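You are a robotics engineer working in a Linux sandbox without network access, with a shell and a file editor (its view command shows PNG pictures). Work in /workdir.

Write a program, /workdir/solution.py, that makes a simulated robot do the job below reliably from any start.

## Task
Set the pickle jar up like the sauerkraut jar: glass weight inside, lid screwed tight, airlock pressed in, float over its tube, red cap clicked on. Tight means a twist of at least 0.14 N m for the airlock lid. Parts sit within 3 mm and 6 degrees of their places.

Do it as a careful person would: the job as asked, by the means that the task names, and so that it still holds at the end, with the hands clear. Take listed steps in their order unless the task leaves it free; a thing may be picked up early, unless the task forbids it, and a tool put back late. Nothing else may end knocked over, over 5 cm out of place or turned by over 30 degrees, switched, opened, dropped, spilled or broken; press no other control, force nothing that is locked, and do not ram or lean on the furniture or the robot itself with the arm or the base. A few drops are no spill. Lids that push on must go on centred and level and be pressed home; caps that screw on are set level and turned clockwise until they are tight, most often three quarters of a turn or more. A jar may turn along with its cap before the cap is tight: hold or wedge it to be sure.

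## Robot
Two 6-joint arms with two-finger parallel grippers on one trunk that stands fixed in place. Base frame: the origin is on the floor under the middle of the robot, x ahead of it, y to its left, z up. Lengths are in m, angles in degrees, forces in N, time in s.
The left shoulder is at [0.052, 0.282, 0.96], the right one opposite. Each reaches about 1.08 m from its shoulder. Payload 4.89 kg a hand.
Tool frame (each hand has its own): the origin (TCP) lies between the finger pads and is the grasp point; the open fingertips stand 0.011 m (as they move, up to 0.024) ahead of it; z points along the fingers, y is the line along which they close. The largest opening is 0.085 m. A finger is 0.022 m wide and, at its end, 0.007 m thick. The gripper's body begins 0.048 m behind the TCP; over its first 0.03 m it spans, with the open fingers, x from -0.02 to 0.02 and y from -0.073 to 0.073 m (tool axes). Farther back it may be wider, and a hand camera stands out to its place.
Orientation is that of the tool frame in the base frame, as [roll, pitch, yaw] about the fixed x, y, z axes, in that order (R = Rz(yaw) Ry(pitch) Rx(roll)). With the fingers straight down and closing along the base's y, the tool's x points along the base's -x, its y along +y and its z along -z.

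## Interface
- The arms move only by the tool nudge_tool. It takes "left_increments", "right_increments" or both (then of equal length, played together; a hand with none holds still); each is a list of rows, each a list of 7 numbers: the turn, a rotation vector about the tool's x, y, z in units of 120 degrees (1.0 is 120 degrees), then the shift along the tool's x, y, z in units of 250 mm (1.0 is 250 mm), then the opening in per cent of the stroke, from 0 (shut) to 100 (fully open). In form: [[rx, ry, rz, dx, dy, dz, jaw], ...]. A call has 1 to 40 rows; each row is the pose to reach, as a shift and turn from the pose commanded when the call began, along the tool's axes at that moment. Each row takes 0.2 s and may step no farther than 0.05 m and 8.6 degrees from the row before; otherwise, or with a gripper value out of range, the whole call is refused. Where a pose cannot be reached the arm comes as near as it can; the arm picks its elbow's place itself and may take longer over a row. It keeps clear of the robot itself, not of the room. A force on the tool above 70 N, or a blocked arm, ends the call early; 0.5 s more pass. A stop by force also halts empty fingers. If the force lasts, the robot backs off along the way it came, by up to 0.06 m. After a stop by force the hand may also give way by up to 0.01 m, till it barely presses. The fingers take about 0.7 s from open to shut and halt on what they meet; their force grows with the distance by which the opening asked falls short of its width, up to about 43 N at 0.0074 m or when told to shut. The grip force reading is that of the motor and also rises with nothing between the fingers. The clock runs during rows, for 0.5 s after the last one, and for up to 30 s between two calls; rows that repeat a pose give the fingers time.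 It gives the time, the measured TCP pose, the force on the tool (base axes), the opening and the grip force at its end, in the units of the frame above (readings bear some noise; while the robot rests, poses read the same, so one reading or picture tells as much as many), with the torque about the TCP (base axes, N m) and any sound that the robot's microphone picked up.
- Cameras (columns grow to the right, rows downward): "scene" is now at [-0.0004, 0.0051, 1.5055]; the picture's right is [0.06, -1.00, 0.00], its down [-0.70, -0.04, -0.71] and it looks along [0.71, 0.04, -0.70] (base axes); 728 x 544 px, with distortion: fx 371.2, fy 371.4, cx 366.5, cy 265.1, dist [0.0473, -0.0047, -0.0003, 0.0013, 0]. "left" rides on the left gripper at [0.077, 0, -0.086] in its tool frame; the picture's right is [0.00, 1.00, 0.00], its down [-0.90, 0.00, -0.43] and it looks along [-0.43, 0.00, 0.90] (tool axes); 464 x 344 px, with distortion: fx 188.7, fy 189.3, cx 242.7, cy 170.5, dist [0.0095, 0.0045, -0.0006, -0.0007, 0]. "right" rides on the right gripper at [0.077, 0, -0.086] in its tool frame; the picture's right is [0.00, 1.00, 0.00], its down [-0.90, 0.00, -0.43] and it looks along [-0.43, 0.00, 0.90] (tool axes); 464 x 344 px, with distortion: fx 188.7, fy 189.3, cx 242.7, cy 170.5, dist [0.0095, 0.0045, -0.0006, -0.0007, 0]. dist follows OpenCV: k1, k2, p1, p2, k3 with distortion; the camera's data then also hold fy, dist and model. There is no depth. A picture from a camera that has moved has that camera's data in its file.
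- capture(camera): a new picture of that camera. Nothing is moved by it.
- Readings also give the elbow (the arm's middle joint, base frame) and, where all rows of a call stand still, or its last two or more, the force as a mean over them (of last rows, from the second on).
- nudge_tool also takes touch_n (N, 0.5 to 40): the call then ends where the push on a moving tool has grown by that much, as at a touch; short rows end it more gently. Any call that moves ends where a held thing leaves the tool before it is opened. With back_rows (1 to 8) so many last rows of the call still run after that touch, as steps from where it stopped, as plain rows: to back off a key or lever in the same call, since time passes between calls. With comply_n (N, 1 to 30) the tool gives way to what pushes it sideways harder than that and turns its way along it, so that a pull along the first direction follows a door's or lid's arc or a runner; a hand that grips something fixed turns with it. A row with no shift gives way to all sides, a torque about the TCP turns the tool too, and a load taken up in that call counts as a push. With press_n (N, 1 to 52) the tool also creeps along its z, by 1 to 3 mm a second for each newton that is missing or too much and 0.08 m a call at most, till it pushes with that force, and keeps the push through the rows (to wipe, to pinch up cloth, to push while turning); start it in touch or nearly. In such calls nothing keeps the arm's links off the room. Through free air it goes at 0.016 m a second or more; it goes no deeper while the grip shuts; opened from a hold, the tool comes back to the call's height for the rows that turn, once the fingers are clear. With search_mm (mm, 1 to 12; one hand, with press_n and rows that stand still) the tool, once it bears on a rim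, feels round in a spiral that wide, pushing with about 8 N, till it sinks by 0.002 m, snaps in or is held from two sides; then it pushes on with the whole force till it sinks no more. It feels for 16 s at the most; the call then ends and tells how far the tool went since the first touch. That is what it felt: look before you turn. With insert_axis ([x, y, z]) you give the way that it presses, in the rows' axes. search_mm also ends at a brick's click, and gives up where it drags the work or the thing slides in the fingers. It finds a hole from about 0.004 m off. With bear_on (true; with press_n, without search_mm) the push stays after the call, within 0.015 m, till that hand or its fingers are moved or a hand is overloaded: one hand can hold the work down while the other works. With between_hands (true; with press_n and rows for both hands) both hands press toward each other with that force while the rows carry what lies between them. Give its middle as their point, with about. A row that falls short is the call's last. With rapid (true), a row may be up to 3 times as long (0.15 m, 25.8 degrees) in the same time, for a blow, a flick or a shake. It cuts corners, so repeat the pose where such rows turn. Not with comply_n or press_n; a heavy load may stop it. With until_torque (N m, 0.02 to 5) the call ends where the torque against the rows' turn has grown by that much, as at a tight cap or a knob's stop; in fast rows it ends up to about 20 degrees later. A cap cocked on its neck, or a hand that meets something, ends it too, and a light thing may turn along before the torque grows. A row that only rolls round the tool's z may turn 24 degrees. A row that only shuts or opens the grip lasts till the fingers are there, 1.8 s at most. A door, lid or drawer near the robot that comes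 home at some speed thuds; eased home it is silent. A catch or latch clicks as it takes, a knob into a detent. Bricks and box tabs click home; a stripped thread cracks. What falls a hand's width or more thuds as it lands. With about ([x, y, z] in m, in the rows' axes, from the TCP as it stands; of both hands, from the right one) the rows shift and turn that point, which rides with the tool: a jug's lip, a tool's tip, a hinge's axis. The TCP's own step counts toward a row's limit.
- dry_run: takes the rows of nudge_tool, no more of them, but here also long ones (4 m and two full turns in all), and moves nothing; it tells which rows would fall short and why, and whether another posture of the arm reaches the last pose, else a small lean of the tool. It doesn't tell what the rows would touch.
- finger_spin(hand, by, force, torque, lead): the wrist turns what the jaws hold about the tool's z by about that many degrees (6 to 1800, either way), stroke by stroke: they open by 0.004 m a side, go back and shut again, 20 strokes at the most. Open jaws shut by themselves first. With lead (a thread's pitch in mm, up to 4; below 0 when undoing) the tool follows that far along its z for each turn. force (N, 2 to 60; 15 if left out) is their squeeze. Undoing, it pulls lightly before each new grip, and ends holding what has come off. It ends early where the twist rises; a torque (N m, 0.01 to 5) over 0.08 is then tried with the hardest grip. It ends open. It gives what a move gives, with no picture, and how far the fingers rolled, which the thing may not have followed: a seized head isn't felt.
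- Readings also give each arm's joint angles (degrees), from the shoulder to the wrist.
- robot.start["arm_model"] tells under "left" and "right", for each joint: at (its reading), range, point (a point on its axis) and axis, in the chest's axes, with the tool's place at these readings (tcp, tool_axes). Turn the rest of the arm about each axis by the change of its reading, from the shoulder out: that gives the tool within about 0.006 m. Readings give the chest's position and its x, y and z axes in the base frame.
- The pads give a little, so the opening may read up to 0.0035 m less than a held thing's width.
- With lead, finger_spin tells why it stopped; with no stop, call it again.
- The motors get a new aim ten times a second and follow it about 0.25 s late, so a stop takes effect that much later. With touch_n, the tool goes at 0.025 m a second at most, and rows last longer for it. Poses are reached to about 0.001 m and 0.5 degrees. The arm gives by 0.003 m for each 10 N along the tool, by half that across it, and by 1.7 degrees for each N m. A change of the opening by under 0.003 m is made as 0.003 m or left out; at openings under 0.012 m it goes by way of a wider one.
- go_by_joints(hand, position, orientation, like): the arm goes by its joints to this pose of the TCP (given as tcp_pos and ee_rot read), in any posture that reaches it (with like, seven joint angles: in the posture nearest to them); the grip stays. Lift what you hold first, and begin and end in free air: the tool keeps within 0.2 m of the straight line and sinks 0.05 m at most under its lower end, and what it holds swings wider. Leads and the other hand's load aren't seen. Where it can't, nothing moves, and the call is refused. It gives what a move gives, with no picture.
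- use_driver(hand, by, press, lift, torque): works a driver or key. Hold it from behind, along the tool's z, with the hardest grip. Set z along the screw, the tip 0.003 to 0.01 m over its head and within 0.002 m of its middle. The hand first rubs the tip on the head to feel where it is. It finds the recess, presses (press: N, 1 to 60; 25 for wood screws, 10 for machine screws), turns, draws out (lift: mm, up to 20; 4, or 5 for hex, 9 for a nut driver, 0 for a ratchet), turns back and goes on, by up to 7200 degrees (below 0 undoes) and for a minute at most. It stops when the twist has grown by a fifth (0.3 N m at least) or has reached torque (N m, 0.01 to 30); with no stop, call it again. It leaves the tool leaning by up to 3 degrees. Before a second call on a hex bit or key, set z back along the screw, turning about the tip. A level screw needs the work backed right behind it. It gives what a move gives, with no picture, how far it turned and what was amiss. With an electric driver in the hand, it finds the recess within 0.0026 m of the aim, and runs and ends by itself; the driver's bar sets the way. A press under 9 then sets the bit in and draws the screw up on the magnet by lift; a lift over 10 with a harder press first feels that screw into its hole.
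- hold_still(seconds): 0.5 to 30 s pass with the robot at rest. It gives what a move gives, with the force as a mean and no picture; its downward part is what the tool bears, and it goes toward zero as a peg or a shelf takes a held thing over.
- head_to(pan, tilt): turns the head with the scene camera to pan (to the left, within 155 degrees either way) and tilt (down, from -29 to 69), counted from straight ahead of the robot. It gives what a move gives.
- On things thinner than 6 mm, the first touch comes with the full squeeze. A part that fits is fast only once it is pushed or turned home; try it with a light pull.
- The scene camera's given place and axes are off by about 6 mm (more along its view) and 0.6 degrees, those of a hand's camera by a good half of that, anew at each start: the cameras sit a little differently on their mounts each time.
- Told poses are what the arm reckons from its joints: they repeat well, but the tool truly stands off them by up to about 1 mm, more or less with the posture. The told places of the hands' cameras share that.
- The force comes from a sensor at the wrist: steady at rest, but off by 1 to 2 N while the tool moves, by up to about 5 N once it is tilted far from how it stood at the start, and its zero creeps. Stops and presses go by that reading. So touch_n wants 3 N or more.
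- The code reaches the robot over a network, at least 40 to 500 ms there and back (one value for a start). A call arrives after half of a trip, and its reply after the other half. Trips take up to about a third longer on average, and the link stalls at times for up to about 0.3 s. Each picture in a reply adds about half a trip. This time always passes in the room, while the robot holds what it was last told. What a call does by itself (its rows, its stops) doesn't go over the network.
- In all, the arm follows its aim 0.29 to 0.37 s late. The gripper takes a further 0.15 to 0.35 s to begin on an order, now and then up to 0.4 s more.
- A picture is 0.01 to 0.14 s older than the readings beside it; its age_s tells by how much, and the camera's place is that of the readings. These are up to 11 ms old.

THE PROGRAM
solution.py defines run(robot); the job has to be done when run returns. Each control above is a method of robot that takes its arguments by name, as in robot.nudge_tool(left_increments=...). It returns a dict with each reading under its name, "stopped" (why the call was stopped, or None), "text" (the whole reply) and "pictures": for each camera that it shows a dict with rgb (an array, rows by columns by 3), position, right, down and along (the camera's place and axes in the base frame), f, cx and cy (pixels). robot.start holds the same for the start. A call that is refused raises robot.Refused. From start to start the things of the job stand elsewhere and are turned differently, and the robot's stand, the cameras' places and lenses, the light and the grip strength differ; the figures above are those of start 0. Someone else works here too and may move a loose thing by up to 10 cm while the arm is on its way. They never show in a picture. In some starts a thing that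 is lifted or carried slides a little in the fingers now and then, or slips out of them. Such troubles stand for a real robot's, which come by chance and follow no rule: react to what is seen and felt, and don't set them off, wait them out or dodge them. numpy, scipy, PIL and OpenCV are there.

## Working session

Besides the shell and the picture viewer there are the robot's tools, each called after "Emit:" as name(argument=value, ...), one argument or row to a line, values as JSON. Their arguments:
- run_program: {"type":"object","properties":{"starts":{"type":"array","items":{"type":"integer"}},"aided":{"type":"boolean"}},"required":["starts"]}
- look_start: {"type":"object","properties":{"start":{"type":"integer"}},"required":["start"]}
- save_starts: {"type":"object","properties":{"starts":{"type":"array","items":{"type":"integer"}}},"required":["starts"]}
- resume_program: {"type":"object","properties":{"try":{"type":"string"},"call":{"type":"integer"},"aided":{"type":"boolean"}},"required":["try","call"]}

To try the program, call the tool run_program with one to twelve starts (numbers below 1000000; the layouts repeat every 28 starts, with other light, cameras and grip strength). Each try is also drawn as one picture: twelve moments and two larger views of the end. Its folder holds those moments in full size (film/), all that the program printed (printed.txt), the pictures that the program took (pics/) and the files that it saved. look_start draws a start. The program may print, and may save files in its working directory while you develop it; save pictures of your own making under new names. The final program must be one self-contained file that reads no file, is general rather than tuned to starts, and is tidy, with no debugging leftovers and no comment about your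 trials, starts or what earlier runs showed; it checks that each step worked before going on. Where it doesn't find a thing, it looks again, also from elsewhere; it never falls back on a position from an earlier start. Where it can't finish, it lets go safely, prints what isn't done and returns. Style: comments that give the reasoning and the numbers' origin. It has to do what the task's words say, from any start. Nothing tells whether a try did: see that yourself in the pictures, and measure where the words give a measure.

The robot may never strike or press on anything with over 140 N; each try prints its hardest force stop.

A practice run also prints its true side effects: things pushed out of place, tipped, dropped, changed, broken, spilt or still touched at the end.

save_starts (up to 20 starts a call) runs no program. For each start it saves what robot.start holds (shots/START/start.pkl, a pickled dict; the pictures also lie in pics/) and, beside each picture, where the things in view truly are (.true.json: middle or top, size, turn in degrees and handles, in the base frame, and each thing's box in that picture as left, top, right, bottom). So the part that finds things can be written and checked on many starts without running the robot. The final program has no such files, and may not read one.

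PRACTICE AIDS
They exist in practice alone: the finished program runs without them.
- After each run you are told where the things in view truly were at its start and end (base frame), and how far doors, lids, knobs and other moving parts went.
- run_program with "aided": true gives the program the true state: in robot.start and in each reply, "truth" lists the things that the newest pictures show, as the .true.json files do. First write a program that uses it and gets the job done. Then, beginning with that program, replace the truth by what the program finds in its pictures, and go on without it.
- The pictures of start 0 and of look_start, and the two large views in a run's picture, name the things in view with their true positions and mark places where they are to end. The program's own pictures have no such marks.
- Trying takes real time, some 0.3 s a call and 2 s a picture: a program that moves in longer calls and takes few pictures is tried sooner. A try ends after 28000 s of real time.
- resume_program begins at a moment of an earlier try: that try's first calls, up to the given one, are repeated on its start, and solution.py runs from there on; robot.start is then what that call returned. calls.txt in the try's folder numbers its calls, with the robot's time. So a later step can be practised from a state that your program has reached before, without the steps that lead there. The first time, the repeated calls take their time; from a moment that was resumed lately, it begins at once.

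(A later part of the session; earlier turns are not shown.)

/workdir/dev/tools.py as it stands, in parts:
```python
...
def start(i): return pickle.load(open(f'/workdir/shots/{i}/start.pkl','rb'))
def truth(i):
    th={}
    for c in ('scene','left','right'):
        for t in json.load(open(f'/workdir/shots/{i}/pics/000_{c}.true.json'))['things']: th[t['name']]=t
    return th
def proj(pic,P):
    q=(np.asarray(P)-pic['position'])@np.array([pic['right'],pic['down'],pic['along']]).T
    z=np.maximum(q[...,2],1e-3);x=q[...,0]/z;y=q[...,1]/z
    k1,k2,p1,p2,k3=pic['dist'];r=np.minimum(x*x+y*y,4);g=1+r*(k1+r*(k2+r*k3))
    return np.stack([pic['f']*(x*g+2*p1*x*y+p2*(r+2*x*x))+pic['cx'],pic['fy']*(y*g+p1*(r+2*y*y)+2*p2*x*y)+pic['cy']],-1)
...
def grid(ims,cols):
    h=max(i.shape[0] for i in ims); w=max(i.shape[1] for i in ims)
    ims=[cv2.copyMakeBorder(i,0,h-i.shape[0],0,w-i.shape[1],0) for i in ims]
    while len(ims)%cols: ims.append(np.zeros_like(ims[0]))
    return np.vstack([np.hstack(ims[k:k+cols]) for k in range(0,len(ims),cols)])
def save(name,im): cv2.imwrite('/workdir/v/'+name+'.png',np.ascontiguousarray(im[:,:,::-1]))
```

View /workdir/v/a.png

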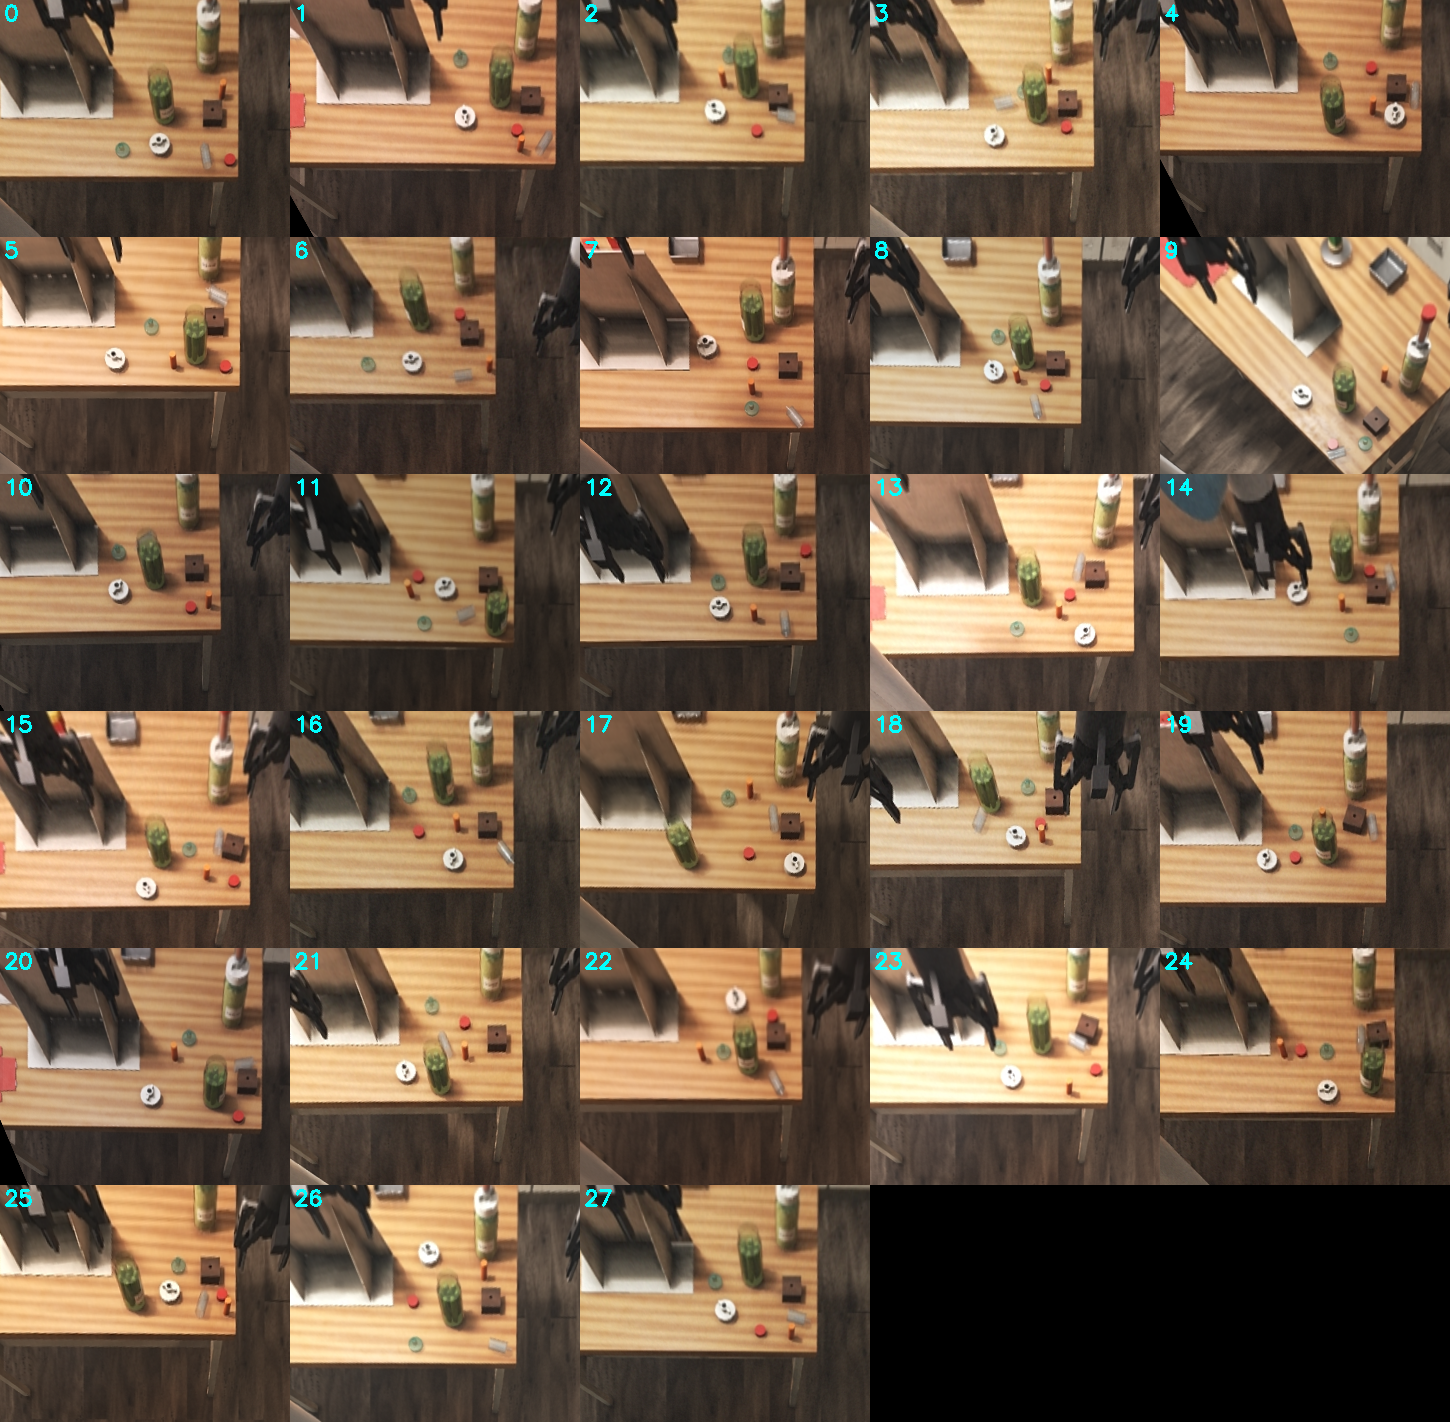

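```bash
cd /workdir; cat > dev/base.py <<'E'
import math, pickle
import numpy as np, cv2
from scipy.spatial.transform import Rotation as Rot
np.set_printoptions(precision=4,suppress=True,linewidth=200)
def rpy(v): return Rot.from_euler('xyz', v, degrees=True).as_matrix()
def Rz(d): return Rot.from_euler('z', d, degrees=True).as_matrix()
def Ry(d): return Rot.from_euler('y', d, degrees=True).as_matrix()
def Rx(d): return Rot.from_euler('x', d, degrees=True).as_matrix()
DOWN = np.diag([-1., 1., -1.])
def ori(yaw=0, tilt=0): return Rz(yaw) @ Ry(-tilt) @ DOWN
def tip(gap): return 0.011 + math.sqrt(0.0575**2-(gap/2-0.0055)**2)-0.044
def ik(side, p, R):
    p=np.array(p,float);R=np.array(R)
    if side=='left':
        M=np.diag([1.,-1,1]);p=M@p;R=M@R@M
    z=R[:,2];w=p-0.242*z-[0.06,-0.42,0.96]
    d=math.hypot(w[0],w[1]);q1=math.atan2(w[1],w[0])-math.asin(0.134/d)
    e=np.array([math.cos(q1),math.sin(q1),0]);n=np.array([-e[1],e[0],0])
    q6=math.acos(z@n);th=math.atan2(-z@e,-z[2]);u=math.cos(th)*e-[0,0,math.sin(th)]
    r=w@e-0.1*math.cos(th);h=w[2]+0.1*math.sin(th)
    c=(r*r+h*h-0.425**2-0.392**2)/(2*0.425*0.392)
    if c>1: return None
    q4=math.acos(c);q2=math.atan2(r,h)-math.atan2(0.392*math.sin(q4),0.425+0.392*c)
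    q7=math.atan2(np.cross(-u,R[:,0])@z,-u@R[:,0])
    return np.degrees([q1,q2,0,q4,q2+q4-th,q6,q7])
class Arm:
    def __init__(s, robot, name):
        s.r = robot; s.n = name; s.take(robot.start); s.jaw = min(100,robot.start[name+'_finger_gap']/0.085*100)
    def take(s,rep):
        s.last=rep; s.p=np.array(rep[s.n+'_tcp_pos']); s.R=rpy(rep[s.n+'_ee_rot']); s.gap=rep[s.n+'_finger_gap']
        s.F=np.array(rep[s.n+'_wrist_force']); s.T=np.array(rep[s.n+'_wrist_torque']); s.gf=rep[s.n+'_grasp_force']; s.q=np.array(rep[s.n+'_joint angles'])
        return rep
    def send(s,rows,**kw):
        rep = s.r.nudge_tool(**{s.n+'_increments': [[float(x) for x in r] for r in rows]}, **kw)
        s.take(rep)
        if rep['stopped']: print('STOPPED', rep['stopped'])
        return rep
    def go(s, p=None, R=None, gap=None, step=0.04, ang=7.5, hold=0, **kw):
        p = s.p if p is None else np.array(p, float); R = s.R if R is None else R
        if gap is not None: s.jaw = gap/0.085*100
        if ik(s.n,p,R) is None: print('UNREACHABLE',p)
        dp = s.R.T @ (p - s.p); rv = Rot.from_matrix(s.R.T @ R).as_rotvec(degrees=True)
        n = max(1, int(math.ceil(max(np.linalg.norm(dp)/step, np.linalg.norm(rv)/ang))))
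        rows=[[*(rv*k/n/120), *(dp*k/n/0.25), s.jaw] for k in range(1, n+1)]
        if n+hold > 40:
            s.send(rows[:40],**kw); return s.go(p,R,None,step,ang,hold,**kw)
        return s.send(rows+[rows[-1]]*hold,**kw)
    def grip(s,gap):
        s.jaw=gap/0.085*100
        return s.send([[0,0,0,0,0,0,s.jaw]]*3)
    def over(s,p,R,hi=0.98):
        hi=max(hi,p[2])
        if s.p[2]<hi-0.005: s.go([s.p[0],s.p[1],hi])
        s.go([p[0],p[1],hi],R); return s.go(p,R)
    def say(s,tag):
        print(tag,s.n,'p',s.p,s.last[s.n+'_ee_rot'],'F',s.F,'T',s.T,'gap',s.gap,'gf',s.gf, '|', ' ; '.join(l for l in s.last['text'].split('\n') if not l.startswith(('left_','right_','chest','head','left joints','right joints'))))
LOG=[]
def snap(robot,cam,tag,arms=()):
    rep = robot.capture(camera=cam)
    LOG.append(dict(tag=tag,cam=cam,pic=rep['pictures'][cam],truth=rep.get('truth'),poses={a.n:(a.p.copy(),a.R.copy(),a.gap) for a in arms}))
    pickle.dump(LOG,open('log.pkl','wb'))
    return rep
def campose(target,dist,Rt):
    along = Rt @ np.array([-0.43,0,0.9029])
    return np.array(target) - along*dist - Rt @ np.array([0.077,0,-0.086])
E
cat > dev/e2.py <<'E'
def run(robot):
    T = {t['name']: t for t in robot.start['truth']}
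    L = Arm(robot,'left'); R = Arm(robot,'right'); A=(L,R)
    print(ik('left',L.p,L.R),L.q,ik('right',R.p,R.R),R.q)
    def look(a,target,dist,yaw,tilt,tag,hi=0.95):
        Rt=ori(yaw,tilt);p=campose(target,dist,Rt)
        a.over(p,Rt,hi); print(tag,(a.p-p)*1000,Rot.from_matrix(a.R@Rt.T).as_rotvec(degrees=True),ik(a.n,a.p,a.R)-a.q)
        snap(robot,a.n,tag,A)
    L.go([0.45,0.5,1.1])
    c=lambda n:np.array(T[n]['centre'])
    lid=c('airlock lid')
    for yaw in (0,90,-90): look(R,lid,0.15,yaw,0,'lid')
    look(R,lid+[0,0,0.02],0.12,30,55,'lid side')
    look(R,c('airlock cap')+[0,0,0.03],0.10,0,55,'cap side')
    look(R,c('airlock')+[0,0,0.0],0.12,10,0,'airlock')
    look(R,c('airlock')+[0,0,0.0],0.12,100,0,'airlock')
    look(R,c('airlock')+[0,0,0.02],0.12,10,55,'airlock end')
    # hold the airlock up and look at it and the gripper
    a=c('airlock'); Rt=ori(10,0)
    R.over([a[0],a[1],0.85],Rt,0.95); R.grip(0.05); R.go([a[0],a[1],0.744+tip(0.035)],Rt,step=0.02); R.grip(0.0); R.say('grip')
    snap(robot,'right','in hand',A)
    R.go([a[0],a[1],0.95]); R.go([0.6,-0.02,1.0],ori(0,0)); R.say('up')
    snap(robot,'right','in hand',A)
    for d,dz,tag in ((0.11,0,'held side'),(0.25,0.08,'gripper side')):
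        Rt=ori(-60,60)
        L.go(campose(R.p+[0,0,dz],d+0.05,Rt),Rt);L.say('L'); snap(robot,'left',tag,A)
    R.go(None,ori(30,0));snap(robot,'left','gripper side',A)
    R.go(None,ori(-60,0));snap(robot,'left','gripper back',A)
    R.go(None,ori(120,0));snap(robot,'left','gripper front',A)
    snap(robot,'scene','scene',A)
E
cat dev/base.py dev/e2.py > solution.py
```

```text
(no output)
```

Emit:
run_program(
  starts=[0],
  aided=true,
)

```text
start 0: the program ran to its end; ended at 96 s after 53 calls; force stops 0; side effects: pickle lock is still touched; picture: runs/004_start0/film.png
truly, at the start (base frame, m): pickle jar middle [0.798, 0.128, 0.803], turned -58.0 degrees; glass weight middle [0.663, 0.282, 0.754], turned 21.0 degrees; airlock float middle [0.866, -0.086, 0.763], turned 7.0 degrees; airlock lid middle [0.678, 0.143, 0.757], turned 109.0 degrees; airlock middle [0.64, -0.026, 0.757], turned 10.0 degrees; airlock cap middle [0.627, -0.116, 0.746], turned -49.0 degrees; chew tower leaflet middle [0.881, 0.53, 0.873], turned 90.0 degrees; drying block middle [0.79, -0.05, 0.754], turned -90.0 degrees
truly, at the end (base frame, m): pickle jar middle [0.798, 0.128, 0.803], turned -58.0 degrees; glass weight middle [0.663, 0.282, 0.754], turned 21.0 degrees; airlock float middle [0.866, -0.086, 0.763], turned 7.0 degrees; airlock lid middle [0.678, 0.143, 0.757], turned 109.0 degrees; airlock middle [0.601, -0.019, 0.991], turned -152.0 degrees; airlock cap middle [0.627, -0.116, 0.746], turned -49.0 degrees; drying block middle [0.79, -0.05, 0.754], turned -90.0 degrees; sauerkraut jar middle [0.99, -0.03, 0.849], turned -90.0 degrees
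[  3.2527  15.0643   0.      88.1644 103.2344  89.9002   3.2527] [  3.2  15.    0.   88.2 103.2  89.9   3.2] [  6.0525  -3.1335   0.     101.8735  98.74    90.       6.0525] [  6.1  -3.1   0.  101.9  98.7  90.    6.1]
lid [-0.2   -0.3   -0.135] [-0. -0.  0.] [ 0.0316 -0.0448  0.      0.05    0.0052  0.     -0.0684]
lid [ 0.7    0.1   -0.335] [ 0.0001  0.1    -0.1   ] [-0.0069 -0.0705  0.      0.1109  0.1574  0.0442 -0.007 ]
lid [0.3   0.1   0.265] [-0.1    -0.0001  0.1   ] [-0.004  -0.0512  0.      0.0305  0.0259  0.0845  0.096 ]
lid side [-0.2632  1.2688  0.0753] [ 0.1988 -0.0012 -0.0541] [ 0.0054 -0.0699  0.      0.0116 -0.128  -0.0059 -0.0195]
cap side [-0.1874 -0.4    -0.4118] [-0.1147  0.0001 -0.2638] [-0.0488 -0.0255  0.      0.0003 -0.0631 -0.0162 -0.0234]
airlock [0.1859 0.4893 0.352 ] [ 0.0174 -0.0985 -0.    ] [ 0.0437 -0.0237  0.     -0.0844 -0.0106  0.0221 -0.0563]
airlock [-0.2893 -0.3141  0.152 ] [-0.0175  0.0985  0.1   ] [-0.0172  0.0036  0.     -0.0138 -0.0067 -0.026  -0.0172]
airlock end [ 0.4808 -0.251   0.2753] [-0.0565 -0.0099 -0.1819] [-0.0151 -0.0063  0.      0.0252 -0.0551  0.0319  0.0213]
grip right p [ 0.6398 -0.0258  0.7669] [179.7, 0.0, -170.0] F [ 0.6 -0.1  0.5] T [0.   0.08 0.02] gap 0.0347 gf 42.7 | t: 73.5
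up right p [ 0.6007 -0.0195  0.9999] [-180.0, -0.1, 179.9] F [ 0.3  0.  -0.5] T [-0.01  0.03  0.01] gap 0.0347 gf 42.6 | t: 77.0
L left p [0.5769 0.0211 1.0349] [179.9, 59.7, 120.1] F [ 0.6 -0.3 -1.4] T [-0.18 -0.2  -0.14] gap 0.085 gf 0.1 | t: 80.7
L left p [0.5085 0.1415 1.1271] [-179.4, 60.1, 120.3] F [ 1.  -0.4 -1.3] T [-0.16 -0.17 -0.18] gap 0.085 gf 0.1 | t: 82.9
```

```bash
cd /workdir; python3 -c "
import sys;sys.path.insert(0,'dev')
from tools import *
L=pickle.load(open('runs/004_start0/log.pkl','rb'))
print([(i,l['tag']) for i,l in enumerate(L)])
save('a',grid([l['pic']['rgb'] for l in L[3:15]],3))
"
```

```text
[(0, 'lid'), (1, 'lid'), (2, 'lid'), (3, 'lid side'), (4, 'cap side'), (5, 'airlock'), (6, 'airlock'), (7, 'airlock end'), (8, 'in hand'), (9, 'in hand'), (10, 'held side'), (11, 'gripper side'), (12, 'gripper side'), (13, 'gripper back'), (14, 'gripper front'), (15, 'scene')]
```

View /workdir/v/a.png

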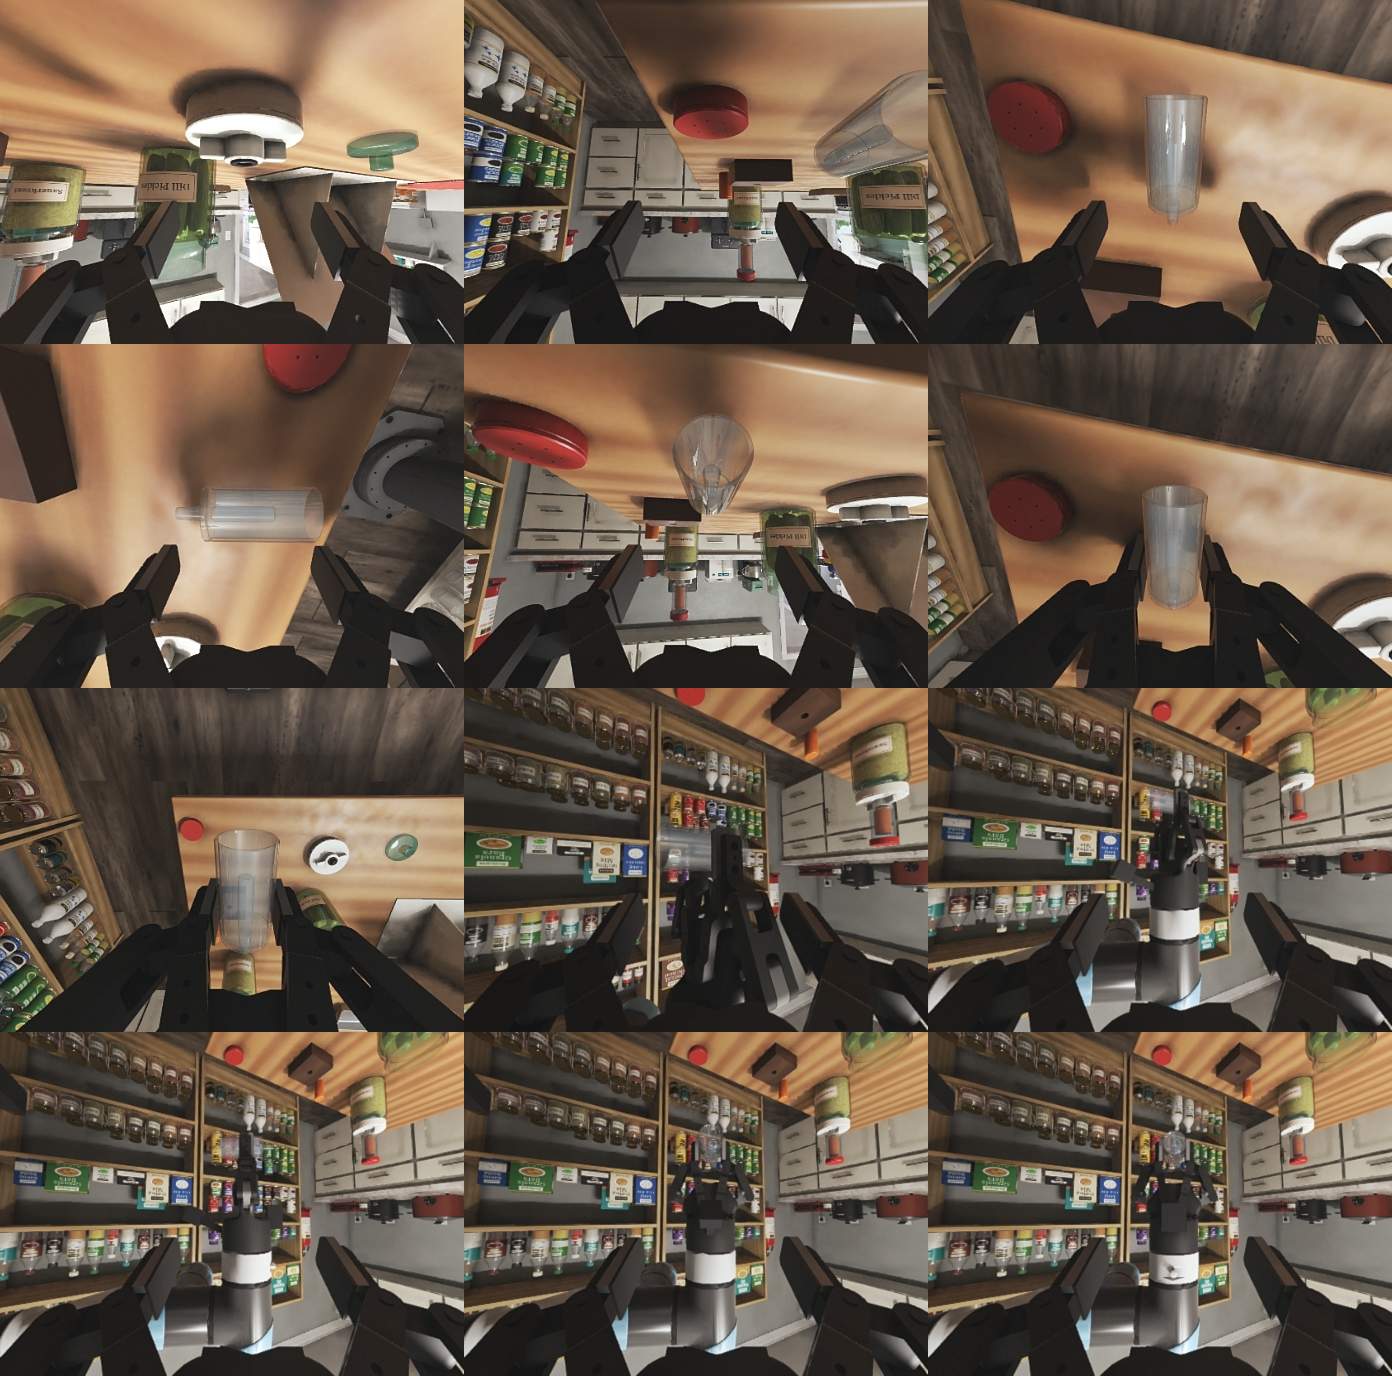

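```bash
cd /workdir; cat >> dev/tools.py <<'E'
def zoom(pic,c,half,n=460,up=(0,0,1),pts=None):
    "virtual camera looking at c; the window is +-half m at c"
    c=np.array(c,float);a=c-pic['position'];a/=np.linalg.norm(a)
    up=np.array(up,float)
    if abs(a@up)>0.98: up=np.array([1.,0,0])
    r=np.cross(a,up);r/=np.linalg.norm(r);d=np.cross(a,r)
    g=(np.arange(n)-(n-1)/2)/(n/2)*half
    P=c+g[None,:,None]*r+g[:,None,None]*d
    uv=proj(pic,P).astype(np.float32)
    im=cv2.remap(pic['rgb'],uv[...,0],uv[...,1],cv2.INTER_CUBIC)
    if pts is not None:
        v=np.asarray(pts).reshape(-1,3)-pic['position'];v=v*(np.linalg.norm(c-pic['position'])/(v@a))[:,None]
        for x,y in zip(v@r,v@d):
            x=int(round(x/half*n/2+(n-1)/2));y=int(round(y/half*n/2+(n-1)/2))
            if 0<=x<n and 0<=y<n: im[y:y+2,x:x+2]=(0,255,255)
    return im
E
python3 -c "
import sys;sys.path.insert(0,'dev')
from tools import *
L=pickle.load(open('runs/004_start0/log.pkl','rb'))
M=pickle.load(open('runs/003_start0/e1.pkl','rb'))
T=truth(0);c=lambda n:np.array(T[n]['centre'])
ims=[zoom(L[3]['pic'],c('airlock lid'),0.046),zoom(L[4]['pic'],c('airlock cap'),0.03),zoom(L[6]['pic'],c('airlock'),0.05,up=(0.17,-0.98,0)),
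zoom(L[7]['pic'],c('airlock'),0.046),zoom(L[3]['pic'],c('glass weight'),0.04),zoom(M[6][1],c('pickle jar')+[0,0,0.02],0.06),
zoom(L[10]['pic'],[0.99,-0.03,0.9],0.07),zoom(M[8][1],[0.99,-0.03,0.9],0.07),zoom(L[12]['pic'],[0.6,-0.02,1.1],0.13)]
save('a',grid(ims,3))
"
```

```text
(no output)
```

View /workdir/v/a.png

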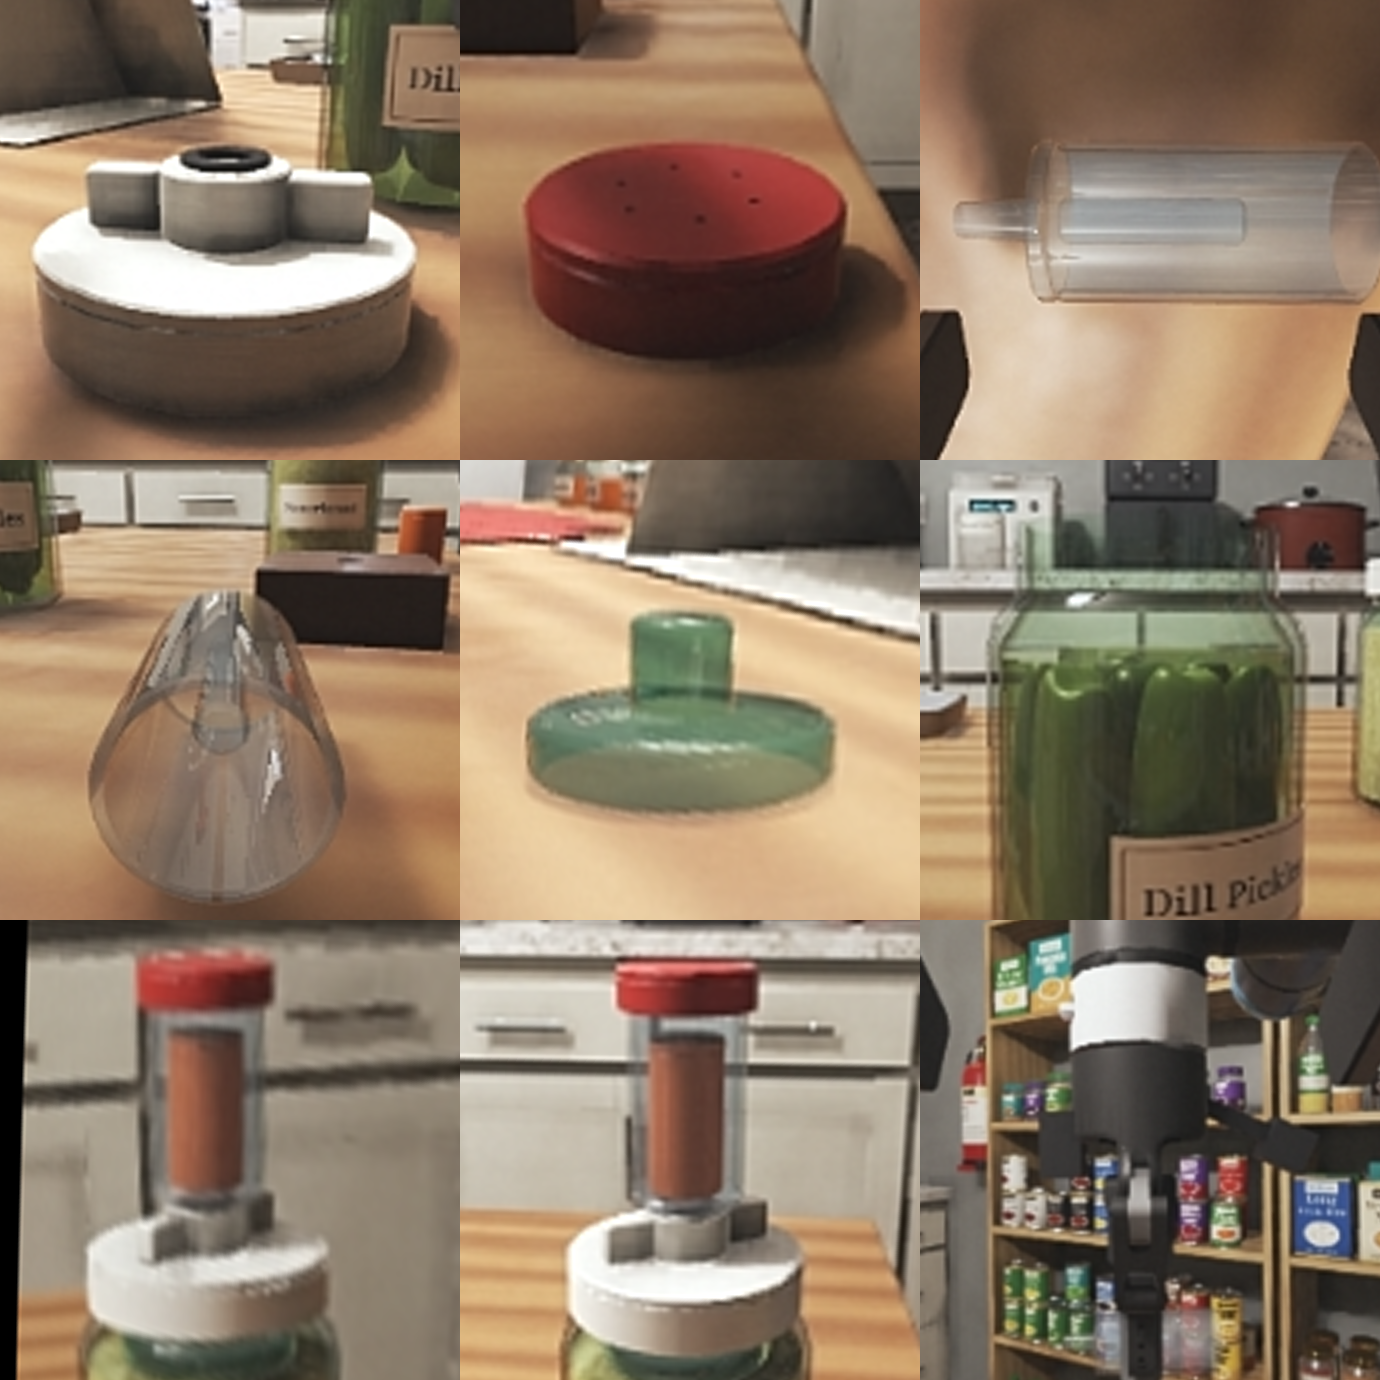

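```bash
cd /workdir; cat > dev/meas.py <<'E'
from tools import *
from scipy.spatial.transform import Rotation as Rot
from scipy.ndimage import map_coordinates
from scipy.optimize import minimize
def fixcam(pic,e):
    p=dict(pic);A=np.array([pic['right'],pic['down'],pic['along']])
    p['position']=pic['position']+A.T@e[:3]/1000
    A=Rot.from_rotvec(np.radians(e[3:6])).as_matrix().T@A
    p['right'],p['down'],p['along']=A;return p
def tensor(pic,s):
    k=('J',s)
    if k not in pic:
        im=cv2.GaussianBlur(np.log(pic['rgb'].astype(np.float32)+30),(0,0),s)
        gx=cv2.Sobel(im,-1,1,0)/8;gy=cv2.Sobel(im,-1,0,1)/8
        pic[k]=np.concatenate([gx,gy],2)
    return pic[k]
def frame(a):
    a=np.array(a,float);u=np.cross(a,[0.3,0.9,0.1]);u/=np.linalg.norm(u);return u,np.cross(a,u)
def circle(cam,o,a,r,z,side='all',n=60):
    u,v=frame(a);t=np.linspace(0,2*np.pi,n,endpoint=False)
    rad=np.cos(t)[:,None]*u+np.sin(t)[:,None]*v;P=o+z*np.array(a)+r*rad;T=np.cross(a,rad)
    f=((cam-P)*rad).sum(1)
    m=np.ones(n,bool) if side=='all' else f>0 if side=='near' else f<0
    return P[m],T[m]
def sides(cam,o,a,r,z0,z1,n=12):
    a=np.array(a,float);w=cam-o;w=w-(w@a)*a;d=np.linalg.norm(w);w/=d;s=np.cross(a,w);c=min(r/d,1)
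    P=[o+z*a+r*(c*w+k*np.sqrt(1-c*c)*s) for k in(-1,1) for z in np.linspace(z0,z1,n)]
    return np.array(P),np.tile(a,(2*n,1))
def strength(pic,P,T,s):
    uv=proj(pic,P);t=proj(pic,P+1e-4*T)-uv;t/=np.linalg.norm(t,axis=1)[:,None]+1e-12
    J=tensor(pic,s);g=np.stack([map_coordinates(J[...,k],[uv[:,1],uv[:,0]],order=1) for k in range(6)],1)
    return np.linalg.norm(g[:,:3]*t[:,1:2]-g[:,3:]*t[:,0:1],axis=1)
def fit(fun,x0,scales=(2.5,1.2,0.7)):
    x=np.array(x0,float)
    for s in scales:
        def cost(x):
            return -sum(np.sqrt(strength(p,P,T,s)+0.002).mean() for p,P,T in fun(x) if len(P))
        r=minimize(cost,x,method='Nelder-Mead',options=dict(initial_simplex=np.vstack([x,x+np.eye(len(x))*0.3*s]),xatol=0.01,fatol=1e-5,maxfev=3000,adaptive=True));x=r.x
    return x
E
cat > m1.py <<'E'
import sys;sys.path.insert(0,'dev')
from meas import *
L=pickle.load(open('runs/004_start0/log.pkl','rb'))
M=pickle.load(open('runs/003_start0/e1.pkl','rb'))
pics=[L[i]['pic'] for i in (0,1,2,3,9)]+[M[3][1],M[4][1]]
for p in pics:
    for s in (2.5,1.2,0.7): tensor(p,s)
Z=np.array([0,0,1.])
def fun(x):
    o=np.array([0.678+x[6]/1000,0.143+x[7]/1000,0.74]);out=[]
    for p in pics:
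        q=fixcam(p,x[:6]*[1,1,1,.3,.3,.3]);c=q['position']
        out.append((q,*circle(c,o,Z,(36.5+x[8])/1000,(18+x[9])/1000)))
        out.append((q,*circle(c,o,Z,(8.5+x[10])/1000,(33+x[11])/1000)))
        out.append((q,*circle(c,o,Z,0.037,0,'near')))
    return out
x=fit(fun,np.zeros(12));print(x)
e=x[:6]*[1,1,1,.3,.3,.3];np.save('e0r.npy',e)
o=fun(x);save('a',grid([zoom(o[3*i][0],[0.678,0.143,0.757],0.05,360,pts=np.vstack([k[1] for k in o[3*i:3*i+3]])) for i in range(7)],4))
E
time python3 m1.py
```

```text
[-1.1113 -1.0451 -0.8496 -2.0447 -0.8827 -1.7317  1.0522 -0.7594  0.8743 -2.1573  0.5169 -1.8469]
real	0m32.748s
user	0m32.413s
sys	0m0.365s
```

View /workdir/v/a.png

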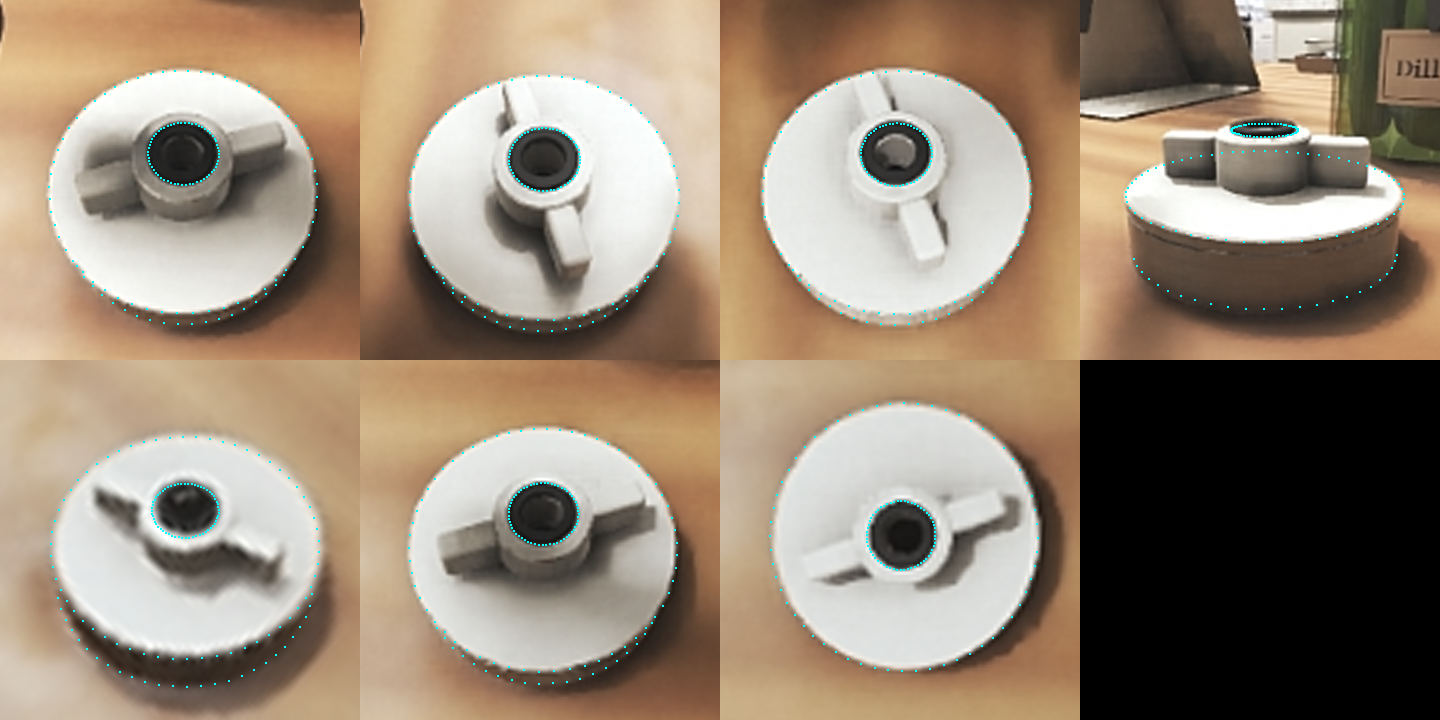

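```bash
cd /workdir; cat >> dev/base.py <<'E'
def tr(robot,names=None,cam='scene'):
    rep=robot.capture(camera=cam); T={t['name']:t for t in rep['truth']}
    for n in names or []:
        if n in T: print('   truth',n,T[n]['centre'],'yaw',T[n]['yaw'],'tilt',T[n]['tilt'],T[n]['foot_top_z'])
        else: print('   truth',n,'not seen')
    return T
E
cat > dev/e3.py <<'E'
def run(robot):
    T = {t['name']: t for t in robot.start['truth']}
    L = Arm(robot,'left'); R = Arm(robot,'right'); A=(L,R)
    c=lambda n:np.array(T[n]['centre'])
    J=c('pickle jar'); w=c('glass weight'); lid=c('airlock lid')
    D=ori(-20,0)
    L.over([w[0],w[1],0.82],D,1.0); L.grip(0.04); snap(robot,'left','weight pre',A)
    L.go([w[0],w[1],0.753+tip(0.018)],D,step=0.02); L.grip(0); L.say('grip')
    L.go([w[0],w[1],0.92],D); snap(robot,'left','weight held',A); L.say('held')
    L.go([J[0],J[1],0.92],D); snap(robot,'left','weight over',A)
    L.go([J[0],J[1],0.84],D,step=0.005,touch_n=4); L.say('touch'); snap(robot,'left','weight in',A)
    L.grip(0.028); L.go([J[0],J[1],0.95],D); snap(robot,'left','weight done',A)
    T.update(tr(robot,['glass weight','pickle jar']))
    L.grip(0.085); L.over([lid[0],lid[1],0.82],D,0.95)
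    L.go([lid[0],lid[1],0.743+tip(0.074)],D,step=0.02); L.grip(0); L.say('grip')
    L.go([lid[0],lid[1],0.91],D); snap(robot,'left','lid held',A); L.say('held')
    D=ori(100,0)
    L.go([J[0],J[1],0.91],D); snap(robot,'left','lid over',A); L.go([J[0],J[1],0.895],D)
    L.go([J[0],J[1],0.85],D,step=0.002,touch_n=4); L.say('touch'); snap(robot,'left','lid on',A)
    T.update(tr(robot,['airlock lid','pickle jar']))
    for k in range(9):
        L.send([[0,0,10*i/120,0,0,0,0] for i in (1,2,3)],press_n=10,until_torque=0.3); L.say('turn')
    T.update(tr(robot,['airlock lid','pickle jar']))
E
cat dev/base.py dev/e3.py > solution.py
```

```text
(no output)
```

Emit:
run_program(
  starts=[0],
  aided=true,
)

```text
start 0: the program ran to its end; ended at 57 s after 39 calls; force stops 0; side effects: pickle lid is still touched; picture: runs/005_start0/film.png
truly, at the start (base frame, m): pickle jar middle [0.798, 0.128, 0.803], turned -58.0 degrees; glass weight middle [0.663, 0.282, 0.754], turned 21.0 degrees; airlock float middle [0.866, -0.086, 0.763], turned 7.0 degrees; airlock lid middle [0.678, 0.143, 0.757], turned 109.0 degrees; airlock middle [0.64, -0.026, 0.757], turned 10.0 degrees; airlock cap middle [0.627, -0.116, 0.746], turned -49.0 degrees; chew tower leaflet middle [0.881, 0.53, 0.873], turned 90.0 degrees; drying block middle [0.79, -0.05, 0.754], turned -90.0 degrees
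truly, at the end (base frame, m): pickle jar middle [0.797, 0.127, 0.803], turned -58.0 degrees; glass weight middle [0.628, 0.204, 0.754], turned 22.0 degrees; airlock float middle [0.866, -0.086, 0.763], turned 7.0 degrees; airlock lid middle [0.797, 0.127, 0.871], turned -41.0 degrees; airlock middle [0.64, -0.026, 0.757], turned 10.0 degrees; airlock cap middle [0.627, -0.116, 0.746], turned -49.0 degrees; drying block middle [0.79, -0.05, 0.754], turned -90.0 degrees; sauerkraut jar middle [0.99, -0.03, 0.849], turned -90.0 degrees; chew tower leaflet middle [0.881, 0.53, 0.873], turned 90.0 degrees
-0.7 -0.2  1.5] T [ 0.06 -0.03  0.  ] gap 0.0 gf 32.9 | t: 18.1 ; stopped in row 16 (left hand): the force on the tool changed by as much as was asked; the commanded pose now lies on the row's line, as far along as the tool got
   truth glass weight [0.628, 0.204, 0.754] yaw 22.0 tilt 0 [0.74, 0.768]
   truth pickle jar [0.798, 0.128, 0.803] yaw -58.0 tilt 0 [0.74, 0.866]
grip left p [0.6784 0.1426 0.7581] [-179.8, 0.0, 160.1] F [ 0.  -0.2  0.2] T [0.03 0.   0.  ] gap 0.0733 gf 42.6 | t: 31.8
held left p [0.6778 0.1427 0.9101] [-179.8, 0.0, 159.7] F [ 0.1  0.1 -0.1] T [-0.01 -0.01 -0.02] gap 0.0733 gf 42.2 | t: 33.6
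STOPPED stopped in row 12 (left hand): the force on the tool changed by as much as was asked; the commanded pose now lies on the row's line, as far along as the tool got
touch left p [0.7978 0.1282 0.8747] [-179.9, -0.1, -79.9] F [-0.1 -0.1  0.7] T [0.   0.01 0.01] gap 0.0733 gf 42.1 | t: 42.7 ; stopped in row 12 (left hand): the force on the tool changed by as much as was asked; the commanded pose now lies on the row's line, as far along as the tool got
   truth airlock lid [0.797, 0.127, 0.874] yaw -131.0 tilt 0 [0.857, 0.891]
   truth pickle jar [0.797, 0.127, 0.803] yaw -58.0 tilt 0 [0.74, 0.866]
turn left p [0.7977 0.1282 0.8743] [-179.8, -0.1, -109.8] F [-2.1  0.5 11.1] T [0.09 0.16 0.04] gap 0.0733 gf 41.9 | t: 44.7
turn left p [0.7975 0.1283 0.8742] [-179.8, -0.1, -140.0] F [-1.6  1.1  9.7] T [-0.02  0.13  0.04] gap 0.0733 gf 42.5 | t: 46.2
turn left p [0.7976 0.1284 0.8739] [-179.8, -0.1, -169.7] F [-4.9  0.7  7.8] T [0.07 0.06 0.05] gap 0.0733 gf 42.3 | t: 47.7
turn left p [0.7977 0.1283 0.8735] [-179.8, 0.0, 160.2] F [-2.4  1.   9.3] T [-0.03  0.07  0.04] gap 0.0733 gf 42.4 | t: 49.2
turn left p [0.7978 0.1284 0.8731] [-179.8, 0.1, 130.2] F [-4.9  0.6  8.9] T [0.08 0.14 0.03] gap 0.0733 gf 42.4 | t: 50.6
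turn left p [0.7978 0.1285 0.8727] [-179.9, 0.2, 100.2] F [-0.6  0.2  9.9] T [0.06 0.41 0.03] gap 0.0733 gf 42.4 | t: 52.1
turn left p [0.7979 0.1285 0.8723] [-179.9, 0.2, 70.0] F [-1.5  0.   9.8] T [0.13 0.38 0.04] gap 0.0733 gf 42.9 | t: 53.6
turn left p [0.798  0.1283 0.872 ] [-180.0, 0.0, 40.2] F [-1.6  0.3  9.7] T [0.08 0.35 0.04] gap 0.0733 gf 42.7 | t: 55.0
turn left p [0.7981 0.1283 0.8717] [-180.0, -0.1, 10.3] F [-1.3  0.9  9.2] T [-0.02  0.17  0.04] gap 0.0733 gf 42.4 | t: 56.5
   truth airlock lid [0.797, 0.127, 0.871] yaw -41.0 tilt 0 [0.854, 0.888]
   truth pickle jar [0.797, 0.127, 0.803] yaw -58.0 tilt 0 [0.74, 0.866]
```

```bash
cd /workdir; python3 -c "
import sys;sys.path.insert(0,'dev')
from tools import *
L=pickle.load(open('runs/005_start0/log.pkl','rb'))
for l in L: print(l['tag'],[(t['name'],t['centre']) for t in l['truth'] if 'weight' in t['name']])
"; head -8 runs/005_start0/printed.txt | cut -c1-200
cat >> dev/base.py <<'E'
def see(robot,a,T,tag,arms):
    T.update({t['name']:t for t in snap(robot,a.n,tag,arms)['truth']})
def approach(robot,a,T,name,Rt,gap,arms,off=(0,0,0.06),hi=0.98):
    for k in range(3):
        c=np.array(T[name]['centre']); a.jaw=gap/0.085*100
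        a.over(c+off,Rt,hi if k==0 else 0.85); see(robot,a,T,name+' pre',arms)
        if np.linalg.norm(c-T[name]['centre'])<0.003: return np.array(T[name]['centre'])
        print('moved',name,T[name])
E
cat > dev/e3.py <<'E'
def run(robot):
    T = {t['name']: t for t in robot.start['truth']}
    L = Arm(robot,'left'); R = Arm(robot,'right'); A=(L,R)
    c=lambda n:np.array(T[n]['centre'])
    J=c('pickle jar')
    D=ori(-20,0)
    w=approach(robot,L,T,'glass weight',D,0.04,A)
    L.go([w[0],w[1],0.753+tip(0.018)],D,step=0.02); L.grip(0); L.say('grip')
    L.go([w[0],w[1],0.92],D); snap(robot,'left','weight held',A); L.say('held')
    L.go([J[0],J[1],0.92],D); snap(robot,'left','weight over',A)
    L.go([J[0],J[1],0.84],D,step=0.005,touch_n=4); L.say('touch'); snap(robot,'left','weight in',A)
    L.grip(0.028); L.go([J[0],J[1],0.95],D); snap(robot,'left','weight done',A)
    T.update(tr(robot,['glass weight','pickle jar'],'left'))
    lid=approach(robot,L,T,'airlock lid',D,0.085,A,hi=0.95)
    L.go([lid[0],lid[1],0.743+tip(0.074)],D,step=0.02); L.grip(0); L.say('grip')
    L.go([lid[0],lid[1],0.91],D); snap(robot,'left','lid held',A); L.say('held')
    D=ori(130,0); J=c('pickle jar')
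    L.go([J[0],J[1],0.91],D); snap(robot,'left','lid over',A); L.go([J[0],J[1],0.895],D)
    L.go([J[0],J[1],0.85],D,step=0.002,touch_n=4); L.say('touch'); snap(robot,'left','lid on',A)
    T.update(tr(robot,['airlock lid','pickle jar']))
    for s in range(3):
      for k in range(3):
        rep=L.send([[0,0,10*i/120,0,0,0,0] for i in range(1,10)],press_n=10,until_torque=0.3); L.say('turn')
        if rep['stopped']: break
      T.update(tr(robot,['airlock lid','pickle jar']))
      L.grip(0.085); L.go(None,D); 
      if rep['stopped']: break
      L.grip(0)
    L.go(L.p+[0,0,0.06]); snap(robot,'left','lid done',A)
    L.go([0.5,0.45,1.08],ori(0,0)); T.update(tr(robot,['airlock lid','pickle jar','glass weight']))
E
cat dev/base.py dev/e3.py > solution.py
```

```text
weight pre [('glass weight', [0.628, 0.204, 0.754])]
weight held [('glass weight', [0.628, 0.204, 0.754])]
weight over [('glass weight', [0.628, 0.204, 0.754])]
weight in [('glass weight', [0.628, 0.204, 0.754])]
weight done [('glass weight', [0.628, 0.204, 0.754])]
lid held [('glass weight', [0.628, 0.204, 0.754])]
lid over [('glass weight', [0.628, 0.204, 0.754])]
lid on [('glass weight', [0.628, 0.204, 0.754])]
grip left p [0.6632 0.2822 0.7776] [179.8, 0.3, 160.3] F [-0.3 -0.2  0.9] T [ 0.01 -0.04  0.01] gap 0.0 gf 28.5 | t: 9.8
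held left p [0.6631 0.2822 0.9196] [179.9, -0.1, 159.8] F [ 0.4  0.1 -0.4] T [-0.02  0.06  0.01] gap 0.0 gf 29.0 | t: 11.4
STOPPED stopped in row 16 (left hand): the force on the tool changed by as much as was asked; the commanded pose now lies on the row's line, as far along as the tool got
touch left p [0.7983 0.1277 0.8579] [-179.9, 0.3, 160.3] F [-0.7 -0.2  1.5] T [ 0.06 -0.03  0.  ] gap 0.0 gf 32.9 | t: 18.1 ; stopped in row 16 (left hand): the force on the tool changed by as much as
   truth glass weight [0.628, 0.204, 0.754] yaw 22.0 tilt 0 [0.74, 0.768]
   truth pickle jar [0.798, 0.128, 0.803] yaw -58.0 tilt 0 [0.74, 0.866]
grip left p [0.6784 0.1426 0.7581] [-179.8, 0.0, 160.1] F [ 0.  -0.2  0.2] T [0.03 0.   0.  ] gap 0.0733 gf 42.6 | t: 31.8
held left p [0.6778 0.1427 0.9101] [-179.8, 0.0, 159.7] F [ 0.1  0.1 -0.1] T [-0.01 -0.01 -0.02] gap 0.0733 gf 42.2 | t: 33.6
```

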